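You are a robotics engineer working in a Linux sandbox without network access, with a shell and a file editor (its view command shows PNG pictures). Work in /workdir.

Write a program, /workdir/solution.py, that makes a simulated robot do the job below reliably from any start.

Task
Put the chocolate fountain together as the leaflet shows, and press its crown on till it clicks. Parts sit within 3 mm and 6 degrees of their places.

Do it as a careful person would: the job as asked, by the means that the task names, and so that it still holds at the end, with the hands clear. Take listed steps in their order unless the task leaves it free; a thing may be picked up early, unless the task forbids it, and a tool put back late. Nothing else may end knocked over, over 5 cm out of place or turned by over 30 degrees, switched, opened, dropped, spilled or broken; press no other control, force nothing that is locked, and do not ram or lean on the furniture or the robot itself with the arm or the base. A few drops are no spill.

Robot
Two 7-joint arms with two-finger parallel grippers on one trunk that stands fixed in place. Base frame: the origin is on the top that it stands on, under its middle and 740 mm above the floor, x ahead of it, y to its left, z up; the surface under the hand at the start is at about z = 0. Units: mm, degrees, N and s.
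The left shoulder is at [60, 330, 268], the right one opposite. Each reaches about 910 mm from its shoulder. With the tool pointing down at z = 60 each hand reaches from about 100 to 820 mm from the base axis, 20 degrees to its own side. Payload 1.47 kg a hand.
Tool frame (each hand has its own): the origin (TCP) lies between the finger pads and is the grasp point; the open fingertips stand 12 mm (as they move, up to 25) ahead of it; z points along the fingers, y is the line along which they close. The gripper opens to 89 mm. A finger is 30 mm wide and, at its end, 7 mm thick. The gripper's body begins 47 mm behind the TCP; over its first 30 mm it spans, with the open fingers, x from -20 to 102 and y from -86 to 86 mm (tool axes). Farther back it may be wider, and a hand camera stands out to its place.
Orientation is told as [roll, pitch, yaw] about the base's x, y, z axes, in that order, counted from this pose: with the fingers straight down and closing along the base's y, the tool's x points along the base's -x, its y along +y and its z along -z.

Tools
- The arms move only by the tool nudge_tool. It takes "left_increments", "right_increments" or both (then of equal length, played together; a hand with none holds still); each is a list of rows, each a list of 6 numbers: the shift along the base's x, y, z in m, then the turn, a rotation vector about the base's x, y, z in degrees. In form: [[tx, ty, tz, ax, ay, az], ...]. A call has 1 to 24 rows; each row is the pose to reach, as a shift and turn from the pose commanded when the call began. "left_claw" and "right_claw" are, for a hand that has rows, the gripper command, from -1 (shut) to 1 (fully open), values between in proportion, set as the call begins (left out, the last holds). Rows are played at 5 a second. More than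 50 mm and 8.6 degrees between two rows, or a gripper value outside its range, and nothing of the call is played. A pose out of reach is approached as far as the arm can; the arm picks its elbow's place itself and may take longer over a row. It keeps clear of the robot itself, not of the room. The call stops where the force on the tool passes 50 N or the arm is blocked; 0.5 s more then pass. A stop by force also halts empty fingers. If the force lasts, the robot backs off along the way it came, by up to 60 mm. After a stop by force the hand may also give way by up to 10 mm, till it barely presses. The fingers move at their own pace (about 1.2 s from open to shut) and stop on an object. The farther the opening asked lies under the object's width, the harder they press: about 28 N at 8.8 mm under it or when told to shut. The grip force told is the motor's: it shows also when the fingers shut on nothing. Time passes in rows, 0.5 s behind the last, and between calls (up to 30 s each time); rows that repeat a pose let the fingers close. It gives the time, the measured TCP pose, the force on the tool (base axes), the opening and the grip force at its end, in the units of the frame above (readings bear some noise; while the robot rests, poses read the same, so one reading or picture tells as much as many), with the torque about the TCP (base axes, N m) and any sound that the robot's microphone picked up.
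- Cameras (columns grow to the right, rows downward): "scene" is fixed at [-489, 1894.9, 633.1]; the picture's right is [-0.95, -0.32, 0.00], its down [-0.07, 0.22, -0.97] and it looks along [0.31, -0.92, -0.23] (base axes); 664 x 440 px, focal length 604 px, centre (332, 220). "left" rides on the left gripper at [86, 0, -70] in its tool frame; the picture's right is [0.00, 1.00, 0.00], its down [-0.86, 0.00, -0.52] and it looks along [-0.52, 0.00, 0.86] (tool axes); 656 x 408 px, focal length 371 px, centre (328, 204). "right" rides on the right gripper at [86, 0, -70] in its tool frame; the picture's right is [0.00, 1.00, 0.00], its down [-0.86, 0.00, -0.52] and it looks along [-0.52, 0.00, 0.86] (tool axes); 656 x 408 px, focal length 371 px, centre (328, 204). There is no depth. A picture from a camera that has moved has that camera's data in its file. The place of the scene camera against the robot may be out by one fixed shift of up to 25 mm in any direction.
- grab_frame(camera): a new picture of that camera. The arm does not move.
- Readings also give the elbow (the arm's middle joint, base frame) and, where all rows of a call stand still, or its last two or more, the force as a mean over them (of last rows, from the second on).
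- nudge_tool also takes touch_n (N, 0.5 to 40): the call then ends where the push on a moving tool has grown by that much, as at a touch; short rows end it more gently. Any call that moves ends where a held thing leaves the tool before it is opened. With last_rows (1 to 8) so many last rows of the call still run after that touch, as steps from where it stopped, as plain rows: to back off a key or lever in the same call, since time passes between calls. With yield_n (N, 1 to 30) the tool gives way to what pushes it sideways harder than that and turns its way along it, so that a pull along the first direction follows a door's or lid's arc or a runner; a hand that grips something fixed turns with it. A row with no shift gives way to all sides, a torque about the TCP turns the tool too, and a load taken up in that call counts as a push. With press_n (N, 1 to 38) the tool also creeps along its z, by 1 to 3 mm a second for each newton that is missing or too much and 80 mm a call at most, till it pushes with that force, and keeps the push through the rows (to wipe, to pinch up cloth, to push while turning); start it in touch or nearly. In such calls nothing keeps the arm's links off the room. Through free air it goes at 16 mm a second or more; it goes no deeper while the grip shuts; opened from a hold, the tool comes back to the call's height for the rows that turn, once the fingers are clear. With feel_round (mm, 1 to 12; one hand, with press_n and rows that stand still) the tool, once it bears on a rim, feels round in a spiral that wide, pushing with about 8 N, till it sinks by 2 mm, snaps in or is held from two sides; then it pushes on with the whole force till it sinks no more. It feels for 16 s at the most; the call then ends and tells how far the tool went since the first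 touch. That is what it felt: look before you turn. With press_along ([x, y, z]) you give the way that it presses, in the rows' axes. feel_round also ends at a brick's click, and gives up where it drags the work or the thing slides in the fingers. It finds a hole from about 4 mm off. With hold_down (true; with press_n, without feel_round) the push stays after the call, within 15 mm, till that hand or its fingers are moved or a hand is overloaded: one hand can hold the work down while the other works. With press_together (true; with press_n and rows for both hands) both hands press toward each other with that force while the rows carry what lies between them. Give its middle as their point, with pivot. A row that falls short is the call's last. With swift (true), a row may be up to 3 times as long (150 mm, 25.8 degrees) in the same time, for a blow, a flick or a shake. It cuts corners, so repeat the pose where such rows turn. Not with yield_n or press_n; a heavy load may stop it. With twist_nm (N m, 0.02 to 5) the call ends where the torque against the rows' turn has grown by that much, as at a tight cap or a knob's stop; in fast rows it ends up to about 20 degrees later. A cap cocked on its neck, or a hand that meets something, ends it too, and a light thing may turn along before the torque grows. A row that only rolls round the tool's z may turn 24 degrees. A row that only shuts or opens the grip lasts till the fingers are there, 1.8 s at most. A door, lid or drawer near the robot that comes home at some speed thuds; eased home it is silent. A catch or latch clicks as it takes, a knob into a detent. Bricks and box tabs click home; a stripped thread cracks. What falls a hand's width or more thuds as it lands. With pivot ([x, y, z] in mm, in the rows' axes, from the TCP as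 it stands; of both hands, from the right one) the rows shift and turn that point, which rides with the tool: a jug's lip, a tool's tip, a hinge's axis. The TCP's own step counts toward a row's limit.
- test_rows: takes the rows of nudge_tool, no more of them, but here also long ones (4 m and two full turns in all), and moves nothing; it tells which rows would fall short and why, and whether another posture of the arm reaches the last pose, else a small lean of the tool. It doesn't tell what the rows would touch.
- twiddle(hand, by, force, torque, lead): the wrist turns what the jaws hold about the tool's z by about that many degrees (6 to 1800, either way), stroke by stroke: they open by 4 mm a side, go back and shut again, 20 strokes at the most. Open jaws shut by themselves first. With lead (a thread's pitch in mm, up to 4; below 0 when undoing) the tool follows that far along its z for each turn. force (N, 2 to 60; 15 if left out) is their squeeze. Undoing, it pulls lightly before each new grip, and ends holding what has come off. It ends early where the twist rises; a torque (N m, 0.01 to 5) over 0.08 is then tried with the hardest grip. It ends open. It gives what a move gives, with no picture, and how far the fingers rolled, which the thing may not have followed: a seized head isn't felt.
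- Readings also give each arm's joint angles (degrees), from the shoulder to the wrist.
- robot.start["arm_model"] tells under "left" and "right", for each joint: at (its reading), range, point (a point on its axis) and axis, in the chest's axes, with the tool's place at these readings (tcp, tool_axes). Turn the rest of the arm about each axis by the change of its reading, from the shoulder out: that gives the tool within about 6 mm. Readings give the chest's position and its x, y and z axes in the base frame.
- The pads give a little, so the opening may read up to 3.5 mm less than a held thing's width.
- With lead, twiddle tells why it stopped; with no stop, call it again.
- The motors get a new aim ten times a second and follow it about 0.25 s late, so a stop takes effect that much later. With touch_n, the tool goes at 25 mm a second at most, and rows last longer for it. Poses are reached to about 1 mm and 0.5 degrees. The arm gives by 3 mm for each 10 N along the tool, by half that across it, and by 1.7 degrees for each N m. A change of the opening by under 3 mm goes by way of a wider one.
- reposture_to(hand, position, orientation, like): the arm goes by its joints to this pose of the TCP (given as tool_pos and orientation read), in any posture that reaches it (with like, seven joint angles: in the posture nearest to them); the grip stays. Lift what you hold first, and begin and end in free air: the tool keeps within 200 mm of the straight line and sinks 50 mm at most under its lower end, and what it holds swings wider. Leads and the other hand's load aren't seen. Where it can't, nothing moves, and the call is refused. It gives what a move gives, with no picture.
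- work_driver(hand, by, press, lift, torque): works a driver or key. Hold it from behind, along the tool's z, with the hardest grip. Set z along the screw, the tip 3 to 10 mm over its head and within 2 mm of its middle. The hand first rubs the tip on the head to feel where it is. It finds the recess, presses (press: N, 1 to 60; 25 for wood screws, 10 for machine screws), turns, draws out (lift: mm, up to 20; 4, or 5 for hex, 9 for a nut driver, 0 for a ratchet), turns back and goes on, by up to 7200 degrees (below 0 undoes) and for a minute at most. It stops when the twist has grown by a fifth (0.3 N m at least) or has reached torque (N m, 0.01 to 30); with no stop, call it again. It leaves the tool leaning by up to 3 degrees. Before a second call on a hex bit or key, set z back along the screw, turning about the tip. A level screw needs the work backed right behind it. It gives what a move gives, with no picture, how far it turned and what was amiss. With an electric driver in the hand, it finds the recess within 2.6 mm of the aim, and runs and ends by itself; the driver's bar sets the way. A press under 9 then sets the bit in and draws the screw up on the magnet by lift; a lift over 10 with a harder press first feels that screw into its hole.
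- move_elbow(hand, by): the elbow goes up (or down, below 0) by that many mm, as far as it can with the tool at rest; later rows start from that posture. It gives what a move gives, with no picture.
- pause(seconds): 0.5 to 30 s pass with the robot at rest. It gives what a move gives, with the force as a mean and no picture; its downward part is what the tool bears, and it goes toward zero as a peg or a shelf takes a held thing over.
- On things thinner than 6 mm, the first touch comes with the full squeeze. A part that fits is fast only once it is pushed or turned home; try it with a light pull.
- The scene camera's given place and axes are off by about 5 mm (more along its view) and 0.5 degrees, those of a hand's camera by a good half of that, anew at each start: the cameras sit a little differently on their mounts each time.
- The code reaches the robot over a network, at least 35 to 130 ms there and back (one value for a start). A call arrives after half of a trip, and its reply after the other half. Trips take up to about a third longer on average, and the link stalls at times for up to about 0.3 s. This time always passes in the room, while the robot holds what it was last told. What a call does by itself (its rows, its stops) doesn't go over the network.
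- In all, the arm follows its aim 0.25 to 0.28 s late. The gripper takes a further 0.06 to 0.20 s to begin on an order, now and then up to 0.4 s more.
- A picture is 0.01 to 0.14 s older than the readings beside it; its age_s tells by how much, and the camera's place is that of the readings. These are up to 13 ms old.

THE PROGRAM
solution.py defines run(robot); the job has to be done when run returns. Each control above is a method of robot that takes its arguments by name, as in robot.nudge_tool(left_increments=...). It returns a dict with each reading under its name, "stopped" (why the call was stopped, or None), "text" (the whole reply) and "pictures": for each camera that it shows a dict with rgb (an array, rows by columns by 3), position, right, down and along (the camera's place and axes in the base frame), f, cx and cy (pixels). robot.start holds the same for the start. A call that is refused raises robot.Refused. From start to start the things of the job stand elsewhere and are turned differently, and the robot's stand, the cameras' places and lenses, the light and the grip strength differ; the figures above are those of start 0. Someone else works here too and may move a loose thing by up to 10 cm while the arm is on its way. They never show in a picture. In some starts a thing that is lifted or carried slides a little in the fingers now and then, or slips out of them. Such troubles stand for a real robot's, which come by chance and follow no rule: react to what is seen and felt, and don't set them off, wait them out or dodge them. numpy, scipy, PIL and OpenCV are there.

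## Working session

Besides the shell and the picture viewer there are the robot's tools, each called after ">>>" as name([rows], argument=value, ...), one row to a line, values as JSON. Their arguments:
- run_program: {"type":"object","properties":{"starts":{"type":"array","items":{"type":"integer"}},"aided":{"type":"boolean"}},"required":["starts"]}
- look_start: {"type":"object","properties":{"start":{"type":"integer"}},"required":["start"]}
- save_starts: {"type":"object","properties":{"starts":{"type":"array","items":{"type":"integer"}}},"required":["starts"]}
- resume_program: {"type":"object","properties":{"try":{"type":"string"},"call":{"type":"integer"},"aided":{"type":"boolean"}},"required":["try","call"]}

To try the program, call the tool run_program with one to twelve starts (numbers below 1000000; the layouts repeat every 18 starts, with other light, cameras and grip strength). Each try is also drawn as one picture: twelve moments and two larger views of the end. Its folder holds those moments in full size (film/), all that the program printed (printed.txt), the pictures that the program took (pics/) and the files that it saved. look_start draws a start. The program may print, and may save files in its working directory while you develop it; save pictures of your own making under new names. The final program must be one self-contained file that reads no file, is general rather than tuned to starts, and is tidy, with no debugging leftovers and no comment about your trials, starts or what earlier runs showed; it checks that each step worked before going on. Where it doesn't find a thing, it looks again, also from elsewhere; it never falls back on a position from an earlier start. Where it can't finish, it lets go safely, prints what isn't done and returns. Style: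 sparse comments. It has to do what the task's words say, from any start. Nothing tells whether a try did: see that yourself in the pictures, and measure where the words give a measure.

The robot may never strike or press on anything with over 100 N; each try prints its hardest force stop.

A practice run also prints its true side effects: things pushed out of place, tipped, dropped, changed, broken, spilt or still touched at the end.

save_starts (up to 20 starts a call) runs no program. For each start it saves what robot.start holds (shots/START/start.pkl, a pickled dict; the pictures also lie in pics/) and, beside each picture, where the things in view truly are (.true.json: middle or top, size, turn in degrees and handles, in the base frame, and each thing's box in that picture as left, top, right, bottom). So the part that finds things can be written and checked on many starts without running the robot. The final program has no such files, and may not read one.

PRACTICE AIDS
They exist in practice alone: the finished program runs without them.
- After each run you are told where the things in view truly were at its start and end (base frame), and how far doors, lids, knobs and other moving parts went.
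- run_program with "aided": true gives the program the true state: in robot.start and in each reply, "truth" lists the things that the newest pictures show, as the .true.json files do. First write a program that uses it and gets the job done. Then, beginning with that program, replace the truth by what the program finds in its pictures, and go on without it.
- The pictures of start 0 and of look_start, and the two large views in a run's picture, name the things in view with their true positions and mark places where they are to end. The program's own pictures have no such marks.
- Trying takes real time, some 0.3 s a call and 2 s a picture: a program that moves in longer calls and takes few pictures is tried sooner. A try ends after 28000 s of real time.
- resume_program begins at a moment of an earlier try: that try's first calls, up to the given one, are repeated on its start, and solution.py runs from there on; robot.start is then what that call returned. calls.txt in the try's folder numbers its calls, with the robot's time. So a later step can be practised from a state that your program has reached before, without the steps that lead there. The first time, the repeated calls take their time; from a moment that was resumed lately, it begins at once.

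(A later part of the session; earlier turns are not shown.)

```bash
cd /workdir; ls; wc -l dev/*.py; cat build.sh; cat dev/p1_kin.py
```

```text
build.sh
dev
pics
runs
shots
solution.py
start0
tab.py
   12 dev/crop.py
   46 dev/e1.py
   34 dev/e2.py
   45 dev/e3.py
   22 dev/e4.py
   69 dev/fake.py
   26 dev/g1.py
   23 dev/k1.py
   39 dev/k2.py
   30 dev/k3.py
   48 dev/lib0.py
   15 dev/mont.py
  231 dev/p1_kin.py
  114 dev/p2_plan.py
  326 dev/p3_vis.py
  205 dev/p4_cell.py
  337 dev/p5_job.py
   15 dev/t1.py
   13 dev/t2.py
   46 dev/t3.py
   27 dev/t4.py
   21 dev/t5.py
   31 dev/vt.py
   15 dev/x_aid.py
   64 dev/x_bot.py
   66 dev/x_log.py
 1920 total
#!/bin/bash
# build.sh [extra dev modules]
cd /workdir; cat dev/p[0-9]*.py $(for m in "$@"; do echo dev/x_$m.py; done) > solution.py; python -c "import ast;ast.parse(open('solution.py').read())"
"""Assembles the chocolate fountain: basin, auger, column, three tiers, crown."""
import itertools
import re

import cv2
import numpy as np
from scipy.spatial.transform import Rotation

HANDS = ("left", "right")
UP = np.array([0.0, 0.0, 1.0])
TOOL_DOWN = np.diag([-1.0, 1.0, -1.0])


class Trouble(Exception):
    """A step could not be done."""


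# ---------------------------------------------------------------- geometry

def turn(axis, angle):
    """Rotation matrices about the x, y or z axis (0, 1, 2); the angle is in degrees."""
    a = np.radians(np.asarray(angle, float))
    i, j = (axis + 1) % 3, (axis + 2) % 3
    m = np.zeros(a.shape + (3, 3))
    m[..., axis, axis] = 1
    m[..., i, i] = m[..., j, j] = np.cos(a)
    m[..., j, i] = np.sin(a)
    m[..., i, j] = -np.sin(a)
    return m


def from_vector(degrees):
    return Rotation.from_rotvec(degrees, degrees=True).as_matrix()


def to_vector(matrix):
    return Rotation.from_matrix(matrix).as_rotvec(degrees=True)


def attitude(yaw, lean=0.0):
    """Tool axes; a positive lean tips the hand toward its camera's side."""
    return turn(2, yaw) @ TOOL_DOWN @ turn(1, -lean)


def unit(v):
    return v / np.maximum(np.linalg.norm(v, axis=-1, keepdims=True), 1e-9)


def wrap(angle, period=360.0):
    return (angle + period / 2) % period - period / 2


def beads(a, b, radius, spacing=0.9):
    """Spheres (x, y, z, r) that fill the capsule from a to b."""
    n = int(np.ceil(np.linalg.norm(np.subtract(a, b)) / (spacing * radius))) + 1
    return np.c_[np.linspace(a, b, n), np.full(n, radius)]


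class Pose:
    """A place and axes. A part's pose bears its name; its place is the middle of its foot."""

    def __init__(self, place, axes=None, name=None):
        self.place = np.array(place, float)
        self.axes = np.eye(3) if axes is None else axes
        self.name = name

    def __matmul__(self, other):
        return Pose(self.point(other.place), self.axes @ other.axes, other.name)

    def inverse(self):
        return Pose(-self.place @ self.axes, self.axes.T)

    def point(self, local):
        return self.place + local @ self.axes.T

    def local(self, points):
        return (points - self.place) @ self.axes

    def moved(self, shift=0.0, spin=(0, 0, 0), pivot=0.0):
        """Shifted, and turned about the point that lies pivot mm up its axis."""
        rotation, lever = from_vector(spin), self.axes[:, 2] * pivot
        return Pose(self.place + shift + lever - rotation @ lever, rotation @ self.axes, self.name)

    def at(self, height):
        return self.place + self.axes[:, 2] * height

    @property
    def shape(self):
        return SHAPES[self.name]

    @property
    def middle(self):
        return self.at(self.shape.height / 2)

    @property
    def tilt(self):
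        return np.degrees(np.arccos(np.clip(self.axes[2, 2], -1, 1)))


# -------------------------------------------------------------- kinematics

# The right arm with all joints at zero, from its shoulder; the left arm is its mirror image.
JOINT_POINTS = np.array([[0, 0, 0], [0, 0, 0], [0, 0, 293], [52.5, 0, 293],
                         [-25, 0, 635.5], [-25, 0, 635.5], [-101, 0, 732.5]])
JOINT_AXES = (2, 1, 2, 1, 2, 1, 2)
TCP_POINT = np.array([-101, 0, 882.4])
TCP_AXES = np.diag([-1.0, -1.0, 1.0])
LINK_CAPSULES = [
    (0, (0, 0, -250), (0, 0, -110), 50), (1, (0, 0, -70), (0, 0, 0), 49),
    (1, (0, 35, 0), (0, 75, 0), 50), (2, (0, 80, 40), (0, 80, 120), 46),
    (2, (0, 40, 120), (0, 0, 120), 49), (2, (0, 0, 160), (0, 0, 200), 49),
    (3, (10, 0, 240), (45, 15, 293), 52), (3, (52, -30, 293), (52, -70, 293), 49),
    (4, (30, -75, 325), (-25, -75, 390), 44), (4, (-25, -35, 390), (-25, 0, 390), 47),
    (4, (-25, 0, 435), (-25, 0, 480), 47), (5, (-25, -25, 520), (-25, -55, 560), 38),
    (5, (-25, -58, 598), (-25, -58, 635), 40), (5, (-25, -15, 635), (-25, 35, 635), 44),
    (6, (-63, 20, 635), (-101, 0, 635), 44), (6, (-101, 0, 675), (-101, 0, 730), 42)]
LINK_BALLS = np.vstack([beads(a, b, r) for _, a, b, r in LINK_CAPSULES])
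LINK_OF_BALL = np.concatenate([[k] * len(beads(a, b, r)) for k, a, b, r in LINK_CAPSULES])
MAST = np.vstack([beads((0, 0, 20), (0, 0, 80), 54), beads((-70, 0, 115), (50, 0, 115), 33),
                  beads((0, 0, 135), (-138, 0, 735), 28, 1.2), [[-100, 0, 850, 110]]])


def tip_reach(gap):
    """How far the fingertips stand ahead of the TCP at this opening."""
    return 25.0 - 13.0 * (gap / 89.0) ** 2.5


def hand_balls(gap):
    """Spheres round the gripper and its camera, in the tool frame."""
    tip = tip_reach(gap)
    balls = [beads((0, 0, -120), (0, 0, -112), 42), beads((0, -28, -92), (0, 28, -92), 30),
             beads((0, -30, -68), (0, 30, -68), 21), beads((88, 0, -84), (98, 0, -84), 23),
             beads((65, 0, -100), (45, 0, -108), 12, 2), beads((-42, 0, -90), (-42, 0, -108), 17, 2)]
    for s in (-1, 1):
        y = s * (gap / 2 + 7)
        balls += [beads((x, y, tip - 8), (x, y + 3 * s, tip - 44), 8, 1.5) for x in (-8, 8)]
        balls.append(beads((0, y + 12 * s, tip - 62), (0, s * (gap / 4 + 42), -72), 20))
    return np.vstack(balls)


class Arm:
    def __init__(self, side, start):
        model = start["arm_model"][side]
        self.mirror = np.array([1.0, -1.0 if side == "left" else 1.0, 1.0])
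        self.flip = np.outer(self.mirror, self.mirror)
        self.shoulder = np.add(model["point"][0], start["chest position"])
        self.low, self.high = np.array(model["range"]).T

    def frames(self, q):
        q = np.atleast_2d(q)
        rot, shift = [np.tile(np.eye(3), (len(q), 1, 1))], [np.zeros((len(q), 3))]
        for point, axis, angle in zip(JOINT_POINTS, JOINT_AXES, q.T):
            rot.append(rot[-1] @ turn(axis, angle))
            shift.append(shift[-1] + (rot[-2] - rot[-1]) @ point)
        return np.stack(rot, 1), np.stack(shift, 1)

    def tool(self, q, frames=None):
        rot, shift = frames or self.frames(q)
        place = (rot[:, 7] @ TCP_POINT + shift[:, 7]) * self.mirror + self.shoulder
        return place, rot[:, 7] @ TCP_AXES * self.flip

    def balls(self, q, on_tool):
        """Centres (postures, balls, 3) and radii of the links' spheres, then the tool's."""
        rot, shift = frames = self.frames(q)
        links = np.einsum("nbij,bj->nbi", rot[:, LINK_OF_BALL], LINK_BALLS[:, :3])
        links = (links + shift[:, LINK_OF_BALL]) * self.mirror + self.shoulder
        place, axes = self.tool(q, frames)
        hand = place[:, None] + on_tool[:, :3] @ axes.transpose(0, 2, 1)
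        return np.concatenate([links, hand], 1), np.r_[LINK_BALLS[:, 3], on_tool[:, 3]]

    def postures(self, place, axes, step=8.0):
        """All postures for a tool pose, with the last joint in steps."""
        q7 = np.arange(self.low[6] + 15, self.high[6] - 14, step)
        r6 = (axes * self.flip) @ TCP_AXES @ turn(2, -q7)
        wrist = (place - self.shoulder) * self.mirror - r6 @ (TCP_POINT - JOINT_POINTS[5])
        upper, fore = JOINT_POINTS[3], JOINT_POINTS[5] - JOINT_POINTS[3]
        bend = ((wrist ** 2).sum(1) - upper @ upper - fore @ fore) / (
            2 * np.linalg.norm(upper) * np.linalg.norm(fore))
        q4 = np.degrees(np.arctan2(upper[0], upper[2]) - np.arctan2(fore[0], fore[2])
                        + np.arccos(np.clip(bend, -1, 1)))
        r34 = turn(1, q4)
        w3, w = unit(upper + r34 @ fore), unit(wrist)
        n3 = np.cross([0, 1, 0], w3)
        lean = (w * r6[:, :, 1]).sum(1)
        across = r6[:, :, 1] - lean[:, None] * w
        swing = -(r34[:, :, 2] * w3).sum(1) * lean / (
            (r34[:, :, 2] * n3).sum(1) * np.linalg.norm(across, axis=1) + 1e-9)
        valid = (np.abs(bend) < 0.97) & (np.abs(swing) < 1)
        swing = np.clip(swing, -1, 1)[:, None]
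        found = []
        for side in (1, -1):
            n = swing * unit(across) + side * np.sqrt(1 - swing ** 2) * np.cross(w, unit(across))
            r3 = np.stack([n, np.cross(w, n), w], 2) @ np.stack([n3, np.cross(w3, n3), w3], 1)
            r56 = (r3 @ r34).transpose(0, 2, 1) @ r6
            q5 = np.arctan2(-r56[:, 0, 1], r56[:, 1, 1])
            q6 = np.arctan2(-r56[:, 2, 0], r56[:, 2, 2])
            for s in (1, -1):
                q123 = [np.arctan2(s * r3[:, 1, 2], s * r3[:, 0, 2]),
                        s * np.arccos(np.clip(r3[:, 2, 2], -1, 1)),
                        np.arctan2(s * r3[:, 2, 1], -s * r3[:, 2, 0])]
                found.append(np.c_[np.degrees(q123).T, q4, np.degrees([q5, q6]).T, q7][valid])
        found = np.vstack(found)
        return found[self.slack(found) > 8]

    def slack(self, q):
        return np.minimum(q - self.low, self.high - q).min(-1)

    def follow(self, q, place, axes, steps=4):
        """The postures (postures, steps, 7) passed when the tool goes straight to a pose."""
        q = np.array(np.atleast_2d(q), float)
        here, facing = self.tool(q)
        spin = to_vector(axes @ facing.transpose(0, 2, 1))
        passed = []
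        for k in range(1, steps + 1):
            aim = here + (place - here) * k / steps
            aim_axes = from_vector(spin * k / steps) @ facing
            for _ in range(3):
                rot, shift = frames = self.frames(q)
                p, r = self.tool(q, frames)
                error = np.c_[(aim - p) * self.mirror / 300, self.mirror * self.mirror[1]
                              * np.radians(to_vector(aim_axes @ r.transpose(0, 2, 1)))]
                hinge = np.stack([rot[:, i, :, a] for i, a in enumerate(JOINT_AXES)], 1)
                pivot = np.einsum("nbij,bj->nbi", rot[:, :7], JOINT_POINTS) + shift[:, :7]
                lever = ((p - self.shoulder) * self.mirror)[:, None] - pivot
                jac = np.concatenate([np.cross(hinge, lever) / 300, hinge], 2)
                gram = jac.transpose(0, 2, 1) @ jac + 1e-4 * np.eye(6)
                q += np.degrees(jac @ np.linalg.solve(gram, error[..., None]))[..., 0]
            passed.append(q.copy())
        passed = np.stack(passed, 1)
        passed[np.linalg.norm(self.tool(q)[0] - place, axis=1) > 2] = 999
        return passed
```

```bash
cd /workdir; cat dev/p2_plan.py; cat dev/p4_cell.py
```

```text
# ---------------------------------------------------------------- planning

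# Room to keep from: the bench, the side wall, the back of the bench, the parts, the rest of
# the robot, and the arm itself.
MARGINS = np.array([4.0, 10.0, 4.0, 8.0, 16.0, 14.0])
COMFORT = np.array([15.0, 40.0, 45.0, 30.0, 50.0, 45.0])


def apart(a, ra, b, rb):
    """Smallest gap between the spheres a (postures, balls, 3) and b (..., balls, 3)."""
    square = ((a ** 2).sum(-1)[..., None] + (b ** 2).sum(-1)[..., None, :]
              - 2 * a @ np.swapaxes(b, -1, -2))
    return (np.sqrt(np.maximum(square, 0)) - ra[:, None] - rb).min((1, 2))


class Space:
    """What one arm has to keep clear of. Drums are upright cylinders: x, y, r, top, and 1 for
    those that the hand itself may come close to."""

    def __init__(self, arm, on_tool, drums, others, wall, back):
        self.arm, self.on_tool = arm, on_tool
        self.drums = np.array(list(drums) + [[0, 0, 0, -999, 0]], float)
        self.others = np.vstack([others, MAST])
        self.wall, self.back = wall, back

    def gaps(self, q):
        q = np.atleast_2d(q)
        if len(q) > 400:
            return np.vstack([self.gaps(q[i:i + 400]) for i in range(0, len(q), 400)])
        every, radii = self.arm.balls(q, self.on_tool)
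        link = np.r_[LINK_OF_BALL, np.full(len(self.on_tool), 7)]
        c, r = every[:, link > 0], radii[link > 0]
        x, y, z = np.moveaxis(c, -1, 0)
        # The leaflet leans back from the line x = back; the window is behind it.
        slope = ((self.back + 0.45 * z - x) * 0.91, self.back + 170 - x)
        side = np.hypot(x[..., None] - self.drums[:, 0], y[..., None] - self.drums[:, 1])
        side, above = side - self.drums[:, 2], z[..., None] - self.drums[:, 3]
        drums = np.where((side > 0) & (above > 0), np.hypot(side, above), np.maximum(side, above))
        drums += 999 * np.outer(link[link > 0] == 7, self.drums[:, 4])

        def own(far, near):
            return apart(every[:, far], radii[far], every[:, near], radii[near])

        itself = np.minimum.reduce([own(link >= 6, link <= 3), own(link >= 4, link <= 1),
                                    own(link == 7, link == 4)])
        return np.c_[(z - r).min(1), (y - r).min(1) - self.wall, (np.minimum(*slope) - r).min(1),
                     (drums.min(2) - r).min(1),
                     apart(c, r, self.others[:, :3], self.others[:, 3]), itself]

    def cost(self, q):
        """How awkward postures are; infinite where they are not clear."""
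        q = np.atleast_2d(q)
        gaps, slack = self.gaps(q), self.arm.slack(q)
        tight = np.maximum(COMFORT - gaps, 0) / (COMFORT - MARGINS)
        elbow = self.arm.balls(q, self.on_tool[:0])[0][:, LINK_OF_BALL == 3, 2].mean(1)
        cost = (tight ** 2).sum(1) * 3 + (np.maximum(35 - slack, 0) / 20) ** 2
        cost += (np.maximum(520 - elbow, 0) / 220) ** 2 + (q[:, 4] / 140) ** 2
        return np.where((gaps >= MARGINS).all(1) & (slack > 8), cost, np.inf)

    def route(self, a, b, rng, most_tilt=180.0):
        """Postures that lead from a to b in clear straight joint moves, or None."""
        ends = self.gaps([a, b])
        axes = self.arm.tool([a, b])[1]
        upright = axes[0].T @ UP

        def clear(p, q):
            n = int(np.abs(q - p).max() / 2.5) + 2
            way = np.linspace(p, q, n)
            place, facing = self.arm.tool(way)
            chord = np.linspace(place[0], place[-1], n)
            if (np.linalg.norm(place - chord, axis=1).max() > 160
                    or place[:, 2].min() < min(place[0, 2], place[-1, 2]) - 35
                    or (facing @ upright)[:, 2].min() < np.cos(np.radians(most_tilt)) - 1e-9):
                return False
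            # Close to an end, no more room is asked for than there is at that end.
            need = np.minimum.reduce([
                np.tile(MARGINS + 8, (n, 1)),
                ends[0] - 2 + 0.25 * np.maximum(np.abs(way - a).max(1, keepdims=True) - 15, 0),
                ends[1] - 2 + 0.25 * np.maximum(np.abs(way - b).max(1, keepdims=True) - 15, 0)])
            return all((self.gaps(way[s]) >= need[s]).all() for s in (np.s_[2::5], np.s_[:]))

        if clear(a, b):
            return [b]
        vias = []
        for q in (a, b):
            place, facing = self.arm.tool(q)
            for shift in itertools.product((0, -70), (0, -70, 70), (60, 140)):
                vias.append(self.arm.follow(q, place[0] + shift, facing[0], 2)[0, -1])
        vias = np.array(vias)
        for spread, count in ((12, 120), (25, 200), (45, 400)):
            ends_of = np.vstack([a, vias[:12]]), np.vstack([b, vias[12:]])
            share = rng.random((count, 1))
            more = (ends_of[0][rng.integers(0, 13, count)] * share
                    + ends_of[1][rng.integers(0, 13, count)] * (1 - share))
            vias = np.vstack([vias, more + rng.normal(0, spread, more.shape)])
            good = vias[self.arm.slack(vias) > 6]
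            good = good[(self.gaps(good) > MARGINS + 10).all(1)]
            good = good[(self.arm.tool(good)[1] @ upright)[:, 2] >= np.cos(np.radians(most_tilt))]
            good = good[np.argsort(np.linalg.norm(good - a, axis=1)
                                   + np.linalg.norm(good - b, axis=1))][:spread * 3]
            from_a, to_b = [], []
            for via in good:
                first, second = clear(a, via), clear(via, b)
                if first and second:
                    return [via, b]
                from_a += [via] * first
                to_b += [via] * second
            pairs = sorted(itertools.product(from_a, to_b), key=lambda p: np.abs(p[0] - p[1]).max())
            for p, q in pairs[:spread * 2]:
                if clear(p, q):
                    return [p, q, b]
        return None


# ------------------------------------------------------------------- robot

YAWS = range(0, 360, 15)
# The side wall and the leaflet's foot are taken to be this near, unless parts stand beyond.
NEAREST_WALL, NEAREST_BACK = -490.0, 460.0


def other(hand):
    return HANDS[hand == "left"]


def viewpoints(point, distances, leans, yaws=YAWS):
    """Tool poses whose camera looks at the point."""
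    facing = [attitude(yaw, lean) for yaw in yaws for lean in leans]
    return [Pose(point - axes @ CAMERA.at(d), axes) for axes in facing for d in distances]


def ranked(postures, costs, count=6):
    """The cheapest postures that differ clearly from each other."""
    best = []
    for i in np.argsort(costs):
        if len(best) == count or not np.isfinite(costs[i]):
            break
        if all(np.abs(postures[i] - q).max() > 20 for q in best):
            best.append(postures[i])
    return best


class Cell:
    """The robot, and what it knows of the bench."""

    def __init__(self, robot):
        self.robot, self.reading = robot, robot.start
        self.arms = {hand: Arm(hand, robot.start) for hand in HANDS}
        self.mounts = {hand: np.zeros(6) for hand in HANDS}
        self.sightings = {hand: [] for hand in HANDS}
        self.loads = {}
        self.parts = {}
        self.wall = NEAREST_WALL
        self.clicked = False
        self.rng = np.random.default_rng(0)

    def tool(self, hand):
        angles = Rotation.from_euler("xyz", self.reading[hand + "_orientation"], degrees=True)
        return Pose(self.reading[hand + "_tool_pos"], angles.as_matrix() @ TOOL_DOWN)

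    def joints(self, hand):
        return np.array(self.reading[hand + "_joint angles"], float)

    def gap(self, hand):
        return self.reading[hand + "_finger_gap"]

    def held(self, hand):
        return self.tool(hand) @ self.loads[hand]

    def things(self):
        return [*self.parts.values(), *(self.held(hand) for hand in self.loads)]

    def on_tool(self, hand):
        balls = hand_balls(self.gap(hand))
        return np.vstack([balls, cover(self.loads[hand])]) if hand in self.loads else balls

    def balls(self, hand, postures=None, on_tool=None):
        centres, radii = self.arms[hand].balls(self.joints(hand) if postures is None else postures,
                                               self.on_tool(hand) if on_tool is None else on_tool)
        return np.c_[centres.reshape(-1, 3), np.tile(radii, len(centres))]

    def space(self, hand, gap=None, near=(), alone=False):
        """The room for an arm as it is; or, with a gap, for its bare hand at work on some parts."""
        standing = [(*drum, name in near) for name, part in self.parts.items()
                    for drum in drums(part)]
        if not self.parts:
            standing.append((0, 0, 2000, 120, 0))
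        self.wall = min([self.wall] + [part.place[1] - 75 for part in self.parts.values()])
        back = max([NEAREST_BACK] + [self.parts[name].middle[0] + 45 for name in near])
        others = self.balls(other(hand))
        return Space(self.arms[hand], self.on_tool(hand) if gap is None else hand_balls(gap),
                     standing, others[:(LINK_OF_BALL == 0).sum()] if alone else others,
                     self.wall, back)

    def call(self, control, **arguments):
        """Runs a control, and tells why it was stopped, if it was."""
        self.reading = getattr(self.robot, control)(**arguments)
        for sound in re.findall(r"snap|click|pop", "".join(re.findall("heard.*", self.reading["text"]))):
            self.clicked = sound != "pop"
        for hand, load in list(self.loads.items()):
            if self.gap(hand) < GRIPS[load.name].width * 0.6 - 1:
                del self.loads[hand]
                raise Trouble(f"the {load.name} slipped out of the fingers")
        return self.reading["stopped"]

    def nudge(self, hand, rows, **options):
        rows = [[*(row[:3] / 1000).tolist(), *row[3:].tolist()] for row in np.array(rows, float)]
        return self.call("nudge_tool", **{hand + "_increments": rows}, **options)

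    def glide(self, hand, goal, pace=25.0, touch=None):
        """Moves the tool straight to a pose, pace mm a row. Tells whether a touch ended it."""
        while True:
            tool = self.tool(hand)
            way = np.r_[goal.place - tool.place, to_vector(goal.axes @ tool.axes.T)]
            count = int(max(np.linalg.norm(way[:3]) / pace, np.linalg.norm(way[3:]) / 5)) + 1
            rows = [way * k / count for k in range(1, min(count, 23) + 1)]
            if self.nudge(hand, rows + rows[-1:], **({"touch_n": touch} if touch else {})):
                if touch:
                    return True
                raise Trouble(f"the {hand} hand was stopped")
            if np.linalg.norm(self.tool(hand).place - tool.place - rows[-1][:3]) > 7:
                raise Trouble(f"the {hand} hand fell short")
            if count <= 23:
                return False

    def rise(self, hand, by, pace=25.0):
        self.glide(hand, self.tool(hand).moved(UP * by), pace)

    def set_fingers(self, hand, gap):
        self.nudge(hand, np.zeros((7, 6)), **{hand + "_claw": min(gap / 44.5 - 1, 1.0)})

    def look(self, hand):
        picture = self.robot.grab_frame(camera=hand)["pictures"][hand]
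        robot = [self.balls(h, on_tool=hand_balls(self.gap(h))) for h in HANDS]
        return Shot(picture, self.tool(hand), self.mounts[hand], np.vstack(robot + [MAST]))

    def postures(self, hand, poses):
        return np.vstack([self.arms[hand].postures(pose.place, pose.axes, 12.0) for pose in poses])

    def effort(self, hand, postures):
        return np.abs(postures - self.joints(hand)).max(1) / 150

    def travel(self, hand, postures, costs):
        """Takes an arm to the cheapest of the postures that it finds a way to."""
        for goal in ranked(postures, costs + self.effort(hand, postures)):
            route = self.space(hand).route(self.joints(hand), goal, self.rng,
                                           25 if hand in self.loads else 180)
            try:
                for q in route or ():
                    place, axes = self.arms[hand].tool(q)
                    angles = Rotation.from_matrix(axes[0] @ TOOL_DOWN).as_euler("xyz", degrees=True)
                    if self.call("reposture_to", hand=hand, position=place[0].tolist(),
                                 orientation=angles.tolist(), like=q.tolist()):
                        raise Trouble(f"the {hand} arm was stopped on its way")
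            except self.robot.Refused:
                continue
            if route:
                return
        raise Trouble(f"the {hand} arm finds no way")

    def go(self, hand, poses):
        """Takes the tool to any of the poses, with the other arm making room if it must."""
        postures = self.postures(hand, poses)
        costs = self.space(hand, alone=True).cost(postures)
        self.arrive(hand, postures, costs)

    def arrive(self, hand, postures, costs, passing=None):
        if not np.isfinite(costs).any():
            raise Trouble(f"the {hand} hand cannot get there")
        best = np.argmin(costs + self.effort(hand, postures))
        needed = self.balls(hand, postures[best] if passing is None else passing[best])
        if other(hand) not in self.loads and self.crowding(other(hand), None, needed)[0] > 0.5:
            self.park(other(hand), needed)
        costs = costs + 0.5 * self.space(hand).cost(postures)
        try:
            self.travel(hand, postures, costs)
        except Trouble:
            if other(hand) in self.loads or self.reading["stopped"]:
                raise
            self.park(other(hand), np.vstack([needed, self.balls(hand)]))
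            self.travel(hand, postures, costs)

    def crowding(self, hand, postures, needed):
        """How much an arm, in these postures, is in the way of some spheres."""
        centres, radii = self.arms[hand].balls(self.joints(hand) if postures is None else postures,
                                               self.on_tool(hand))
        moving = np.r_[LINK_OF_BALL, np.ones(len(radii) - len(LINK_OF_BALL))] > 0
        gaps = np.concatenate([apart(c[:, moving], radii[moving], needed[::2, :3], needed[::2, 3])
                               for c in np.array_split(centres, len(centres) // 100 + 1)])
        return (np.maximum(130 - gaps, 0) / 60) ** 2

    def park(self, hand, needed, poses=None):
        """Takes an arm out of the way of some spheres."""
        side = 1 if hand == "left" else -1
        poses = poses or [Pose((x, side * y, z), attitude(yaw, -15)) for yaw in YAWS[::3]
                          for x, y, z in ((330, 340, 380), (360, 200, 420), (260, 520, 380),
                                          (280, 300, 520))]
        postures = self.postures(hand, poses)
        costs = self.space(hand).cost(postures)
        postures, costs = postures[np.argsort(costs)[:300]], np.sort(costs)[:300]
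        self.travel(hand, postures, costs + 2 * self.crowding(hand, postures, needed))

    def entries(self, hand, poses, depth, space, twist=False):
        """Postures from which the tool can go straight down by depth to one of the poses,
        their costs, and the postures passed."""
        arm = self.arms[hand]
        low = self.postures(hand, poses)
        costs = space.cost(low)
        low = low[np.argsort(costs)[:min(100, np.isfinite(costs).sum())]]
        if not len(low):
            return low, np.zeros(0), low
        place, axes = arm.tool(low)
        way = np.concatenate([low[:, None], arm.follow(low, place + UP * depth, axes)], 1)
        high = way[:, -1]
        for angle in (-60, 60) if twist else ():
            way = np.concatenate([way, arm.follow(low, place, turn(2, angle) @ axes, 3)], 1)
        return high, space.cost(way.reshape(-1, 7)).reshape(len(low), -1).mean(1), way[:, ::2]
```

```bash
cd /workdir; cat dev/p3_vis.py
```

```text
# ------------------------------------------------------------------- parts

class Shape:
    """A solid of revolution: its section as (r, z) corners, and the rims that show as edges."""

    CELL = 0.25

    def __init__(self, section, rims, flight=None):
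        self.section = np.array(section, float)
        self.rims = np.array(rims, float)
        self.flight = flight
        self.radius, self.height = self.section.max(0)
        solid = np.zeros((int(self.height / self.CELL) + 20, int(self.radius / self.CELL) + 20), "u1")
        cv2.fillPoly(solid, [np.round(self.section / self.CELL).astype("i4") + [0, 8]], 1)
        self.solid = cv2.erode(solid, np.ones((3, 3), "u1")).astype(bool)

    def hides(self, points, eye, skip=0.0):
        """Which points this body hides from the eye, all in its own frame."""
        ray = unit(eye - points)
        middle = ((UP * self.height / 2 - points) * ray).sum(1)
        size = np.hypot(self.radius, self.height / 2)
        run = middle[:, None] + np.arange(-size, size, 1.0)
        at = points[:, None] + run[..., None] * ray[:, None]
        col = (np.hypot(at[..., 0], at[..., 1]) / self.CELL + 0.5).astype(int)
        row = (at[..., 2] / self.CELL + 8.5).astype(int)
        rows, cols = self.solid.shape
        inside = self.solid[np.clip(row, 0, rows - 1), np.minimum(col, cols - 1)]
        return (inside & (run > skip)).any(1)

    def edges(self, eye, spacing):
        """Points and tangents of the edges that the eye sees, in the body's frame."""
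        points, tangents = [], []
        for r, z in self.rims:
            a = np.linspace(0, 2 * np.pi, max(12, int(2 * np.pi * r / spacing)), endpoint=False)
            points.append(np.c_[r * np.cos(a), r * np.sin(a), np.full(len(a), z)])
            tangents.append(np.c_[-np.sin(a), np.cos(a), 0 * a])
        for p, q in zip(self.section[:-1], self.section[1:]):
            (dr, dz), length = q - p, np.linalg.norm(q - p)
            if dz < 3 or length < 6:
                continue
            r, z = np.linspace(p, q, max(2, int(length / spacing)) + 2)[1:-1].T
            graze = (r[0] + dr / dz * (eye[2] - z[0])) / max(np.hypot(*eye[:2]), 1e-6)
            if abs(graze) < 0.9:
                for a in np.arctan2(eye[1], eye[0]) + np.arccos(graze) * np.array([1, -1]):
                    points.append(np.c_[r * np.cos(a), r * np.sin(a), z])
                    tangents.append(np.tile([dr * np.cos(a), dr * np.sin(a), dz], (len(r), 1)))
        if self.flight:
            r, pitch, low, high = self.flight
            z = np.arange(low, high, spacing * pitch / (2 * np.pi * r))
            a = 2 * np.pi * (z - high) / pitch
            points.append(np.c_[r * np.cos(a), r * np.sin(a), z])
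            tangents.append(np.c_[-np.sin(a), np.cos(a), np.full(len(z), pitch / (2 * np.pi * r))])
        points, tangents = np.vstack(points), unit(np.vstack(tangents))
        seen = ~self.hides(points, eye, 0.8)
        if self.flight:
            seen &= ~self.flight_hides(points, eye)
        return points[seen], tangents[seen]

    def flight_hides(self, points, eye):
        r, pitch, low, high = self.flight
        at = points[:, None] + np.arange(2, 120, 0.7)[:, None] * unit(eye - points)[:, None]
        over = wrap(at[..., 2] - high - np.arctan2(at[..., 1], at[..., 0]) * pitch / (2 * np.pi), pitch)
        return ((np.abs(over) < 1) & (np.hypot(at[..., 0], at[..., 1]) < r - 0.6)
                & (at[..., 2] > low) & (at[..., 2] < high)).any(1)


def tier_shape(radius, bore, knee, *creases):
    collar = bore + 3
    return Shape([(radius - 2, 0), (radius, 0), knee, (collar, 23), (collar, 38), (bore, 38),
                  (bore, 16), (knee[0] - 3, knee[1] - 3)],
                 [(radius, 0), (collar - 0.1, 37.8), (bore, 38), (bore, 16), *creases])


SHAPES = {
    "base": Shape([(0, 0), (70, 0), (72, 4), (72, 28), (69, 44), (62, 56), (9, 56), (9, 72.5),
                   (7.5, 74), (4, 74), (4, 90), (0, 90)], [(62, 56), (70, 0), (9, 56), (7.5, 74)]),
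    "basin": Shape([(9.5, 0), (60, 0), (76, 12), (86, 37), (84, 37), (74, 13), (59, 3), (13, 3),
                    (13, 18), (9.5, 18)], [(86, 37), (12.6, 18), (9.5, 18)]),
    "auger": Shape([(0, 0), (10, 0), (10, 18), (4.9, 18), (4.9, 146), (0, 146)],
                   [(4.7, 145.5), (10, 18), (10, 0)], flight=(12, 18, 22, 126)),
    "column": Shape([(14, 0), (26, 0), (26, 46), (23, 46), (23, 78), (20, 78), (20, 110), (17, 110),
                     (17, 146), (14, 146)],
                    [(16.6, 146), (14, 146), (20, 109), (23, 77), (26, 45), (26, 0)]),
    "large tier": tier_shape(64, 23.5, (55, 14)),
    "medium tier": tier_shape(52, 20.5, (44, 15)),
    "small tier": tier_shape(41, 17.5, (34.8, 16), (34.8, 16)),
    "crown": Shape([(17.5, 0), (21, 0), (21, 18), (27, 28), (26, 28), (13.5, 14), (13.5, 10),
                    (17.5, 10)], [(27, 27.6), (13.5, 13.5), (21.3, 0)]),
}


def cover(part):
    """Spheres that hold the part."""
    radius, height = part.shape.radius, part.shape.height
    if radius < 30:
        ends = min(radius / 2, height / 3)
        return beads(part.at(ends), part.at(height - ends), radius + 2)
    a = np.linspace(0, 2 * np.pi, int(radius / 6), endpoint=False)
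    ring = np.c_[np.cos(a), np.sin(a), 0 * a] * (radius - 17) + UP * 17
    return np.c_[part.point(np.vstack([ring, UP * 20])), np.full(len(a) + 1, 21)]


def drums(part):
    """Upright cylinders (x, y, r, top) that hold the part."""
    x, y, z = part.place
    if part.tilt > 8:
        return [(x, y, r, z + r) for x, y, z, r in cover(part)]
    if part.name == "base":
        return [(x, y, 72, z + 56), (x, y, 10, z + 90)]
    return [(x, y, part.shape.radius, z + part.shape.height)]


# ------------------------------------------------------------------ seeing

CAMERA = Pose((86, 0, -70), turn(1, -31.1) @ turn(2, 90))


def sample(image, uv):
    flat = uv.reshape(-1, 2).astype("f4")
    grid = np.resize(flat, (len(flat) // 1024 + 1, 1024, 2))
    out = cv2.remap(image, grid, None, cv2.INTER_LINEAR)
    return out.reshape(-1, *image.shape[2:])[:len(flat)].reshape(uv.shape[:-1] + image.shape[2:])


class Shot:
    """A picture. The mount is that camera's correction: a shift and a turn in its own axes."""

    def __init__(self, picture, tool, mount, robot_balls):
        self.rgb = np.asarray(picture["rgb"])
        self.tool, self.nominal = tool, tool @ CAMERA
        self.focal, self.centre = picture["f"], np.array([picture["cx"], picture["cy"]]) - 0.5
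        self.mount, self.robot_balls = mount, robot_balls
        self.tone = cv2.GaussianBlur(np.log(self.rgb.astype("f4") + 25), None, 0.7)
        gx, gy = (cv2.Sobel(self.tone, cv2.CV_32F, *d) / 8 for d in ((1, 0), (0, 1)))
        xx, yy, xy = (gx * gx).mean(2), (gy * gy).mean(2), (gx * gy).mean(2)
        self.grain = max(np.sqrt(np.median(xx + yy)), 0.004)
        # Edge directions as doubled angles, about one long on a clear edge.
        self.field = np.dstack([xx - yy, 2 * xy]) / (xx + yy + (2.5 * self.grain) ** 2)[..., None]
        self.field = self.field.astype("f4")

    def camera(self, mount=None):
        mount = self.mount if mount is None else mount
        return self.nominal.point(mount[:3]), self.nominal.axes @ from_vector(mount[3:])

    def project(self, points, mount=None):
        eye, axes = self.camera(mount)
        p = (points - eye) @ axes
        return self.centre + self.focal * p[..., :2] / np.maximum(p[..., 2:], 1e-3)

    def shows(self, points):
        """Which points lie in the picture and are not behind the robot."""
        eye = self.camera()[0]
        uv = self.project(points)
        seen = ((uv > 3) & (uv < np.array(self.rgb.shape[1::-1]) - 4)).all(-1)
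        offset, radius = self.robot_balls[:, :3] - eye, self.robot_balls[:, 3]
        room = (offset ** 2).sum(1) - radius ** 2
        near = (room > 0) & (offset @ self.nominal.axes[:, 2] > 20)
        ray = points[seen] - eye
        along = unit(ray) @ offset[near].T
        seen[seen] = ~((along > np.sqrt(room[near]))
                       & (along < np.linalg.norm(ray, axis=1)[:, None] + radius[near])).any(1)
        return seen

    def scale(self, point):
        """Millimetres per pixel at a point."""
        return np.linalg.norm(point - self.nominal.place) / self.focal

    def outline(self, part, others=(), pixels=4.0):
        """The part's visible edge points in its own frame, and their normals in the picture."""
        eye = self.camera()[0]
        points, tangents = part.shape.edges(part.local(eye), pixels * self.scale(part.middle))
        world = part.point(points)
        seen = self.shows(world)
        for other in others:
            near = seen & (np.linalg.norm(np.cross(unit(world - eye), other.middle - eye), axis=1)
                           < np.hypot(other.shape.radius, other.shape.height / 2))
            if other.name != part.name and near.any():
                seen[near] = ~other.shape.hides(other.local(world[near]), other.local(eye))
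        along = unit(self.project(part.point(points + 0.2 * tangents)) - self.project(world))
        return points[seen], along[seen, ::-1] * [-1, 1]

    def agreement(self, uv, normals):
        """How well edges at these pixels run as the normals say, from -1 to 1."""
        doubled = np.stack([normals[:, 0] ** 2 - normals[:, 1] ** 2, 2 * normals.prod(1)], -1)
        return (sample(self.field, uv) * doubled).sum(-1)

    def trace(self, uv, normals, reach):
        """Offsets along the normals to the nearest good edges, and the edges' weights."""
        offsets = np.arange(-reach - 1, reach + 1.01, 0.5)
        line = uv[:, None] + offsets[:, None] * normals[:, None]
        along = normals[:, None, ::-1] * [-1, 1]
        tone = sum(sample(self.tone, line + k * along) for k in (-1.5, 0, 1.5)) / 3
        step = np.sqrt(((tone[:, 2:] - tone[:, :-2]) ** 2).mean(2))
        peak = (step[:, 1:-1] >= step[:, 2:]) & (step[:, 1:-1] >= step[:, :-2])
        merit = peak * np.sqrt(step[:, 1:-1]) * np.exp(-(offsets[2:-2] / reach) ** 2)
        best, rows = merit.argmax(1), np.arange(len(uv))
        a, b, c = (step[rows, best + k] for k in range(3))
        offset = offsets[best + 2] + 0.25 * (a - c) / np.minimum(a - 2 * b + c, -1e-9)
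        fitting = np.maximum(self.agreement(uv + offset[:, None] * normals, normals), 0)
        return offset, (merit.max(1) > 0) * fitting


def grid(*spans):
    """All twists (shift, turn) on a grid; a span is a direction, a reach and a step."""
    twists = np.zeros((1, 6))
    for direction, reach, step in spans:
        line = np.arange(-int(reach / step), int(reach / step) + 1)[:, None] * step * direction
        twists = (twists[:, None] + line).reshape(-1, 6)
    return twists


def level_grid(reach, step):
    return grid((np.eye(6)[0], reach, step), (np.eye(6)[1], reach, step))


def search(shots, part, others, twists, pivot=0.0, any_phase=False):
    """The part moved by the twist that makes its edges agree best with the pictures."""
    spins = from_vector(twists[:, 3:]).transpose(0, 2, 1)
    best = -np.inf, part
    for phase in range(0, 360, 30) if any_phase and part.shape.flight else (0,):
        trial, total = part.moved(spin=part.axes[:, 2] * phase), np.zeros(len(twists))
        for shot in shots:
            points, normals = shot.outline(trial, others, 6.0)
            lever = trial.point(points) - trial.at(pivot)
            for i in range(0, len(twists) if len(points) else 0, 2000):
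                world = lever @ spins[i:i + 2000] + (trial.at(pivot) + twists[i:i + 2000, None, :3])
                total[i:i + 2000] += shot.agreement(shot.project(world), normals).sum(1)
        if total.max() > best[0]:
            twist = twists[total.argmax()]
            best = total.max(), trial.moved(twist[:3], twist[3:], pivot)
    return best[1]


class Tracing:
    """The edges of one part as found in one picture."""

    def __init__(self, shot, part, others, reach):
        self.shot = shot
        self.points, self.normals = shot.outline(part, others)
        uv = shot.project(part.point(self.points))
        offset, self.weights = (shot.trace(uv, self.normals, reach) if len(uv)
                                else (np.zeros(0), np.zeros(0)))
        self.found = (uv * self.normals).sum(1) + offset

    def misses(self, part, mount=None):
        return (self.shot.project(part.point(self.points), mount) * self.normals).sum(1) - self.found

    def support(self, part):
        return (self.weights * np.exp(-(self.misses(part) / 1.2) ** 2)).sum()


def solve(misses, weights, x, width):
    """Robust least squares for a nearly linear problem whose unknowns are of size one."""
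    miss = misses(x)
    slope = np.stack([(misses(x + 0.02 * e) - miss) / 0.02 for e in np.eye(len(x))], 1)
    step = np.zeros(len(x))
    for k in np.geomspace(3, 1, 10):
        # Neighbouring edge points err alike, so each counts as if it were two pixels unsure.
        w = weights / (1 + ((miss + slope @ step) / (k * width)) ** 2) / 4
        step = -np.linalg.solve(slope.T @ (slope * w[:, None]) + np.eye(len(x)),
                                slope.T @ (w * miss) + x)
    return x + step


def freedom(part, across=10.0, up=0.0, tilt=0.0):
    """The twists by which a part's pose is unsure."""
    rows = np.vstack([np.diag([across, across, up, 0, 0, 0]), np.c_[np.zeros((3, 3)), part.axes.T]
                      * [[tilt], [tilt], [20.0 if part.shape.flight else 0.0]]])
    return rows[rows.any(1)]


def fit(shots, part, others, twists, reaches=(3.0, 2.0, 1.5)):
    """Fits a part to pictures. Returns it, the share of its edges found, and their count."""
    def shifted(x):
        return part.moved(*np.split(x @ twists, 2), part.shape.height / 2)

    def misses(x):
        trial = shifted(x)
        return np.concatenate([t.misses(trial) for t in tracings])

    x = np.zeros(len(twists))
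    for reach in reaches:
        tracings = [Tracing(shot, shifted(x), others, reach) for shot in shots]
        count = sum(len(t.points) for t in tracings)
        if count < 12:
            return part, 0.0, count
        x = solve(misses, np.concatenate([t.weights for t in tracings]), x, reach / 3)
    return shifted(x), sum(t.support(shifted(x)) for t in tracings) / count, count


class Sighting:
    """Pictures of a part that stood still."""

    def __init__(self, part, shots, others):
        self.part, self.shots, self.others, self.tracings = part, shots, list(others), []


MOUNT_SPREAD = np.array([3.0, 3.0, 4.0, 0.4, 0.4, 0.4])


def calibrate(mount, sightings, reaches):
    """Fits a camera's mount, in place, together with the parts that it has sighted."""
    fresh = [s for s in sightings if not s.tracings]
    for reach in reaches:
        for s in fresh:
            s.tracings = [Tracing(shot, s.part, s.others, reach) for shot in s.shots]
        twists = [freedom(s.part, up=0.5 if s.part.name == "base" else 3.0) for s in sightings]
        cuts = np.cumsum([6] + [len(t) for t in twists])

        def unpack(x):
            own, *rest = np.split(x, cuts[:-1])
            return own * MOUNT_SPREAD, [s.part.moved(*np.split(v @ t, 2))
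                                        for s, t, v in zip(sightings, twists, rest)]

        def misses(x):
            trial, parts = unpack(x)
            return np.concatenate([t.misses(part, trial)
                                   for s, part in zip(sightings, parts) for t in s.tracings])

        weights = np.concatenate([t.weights for s in sightings for t in s.tracings])
        x = solve(misses, weights, np.r_[mount / MOUNT_SPREAD, np.zeros(cuts[-1] - 6)], reach / 3)
        mount[:], parts = unpack(x)
        for s, part in zip(sightings, parts):
            s.part = part
```

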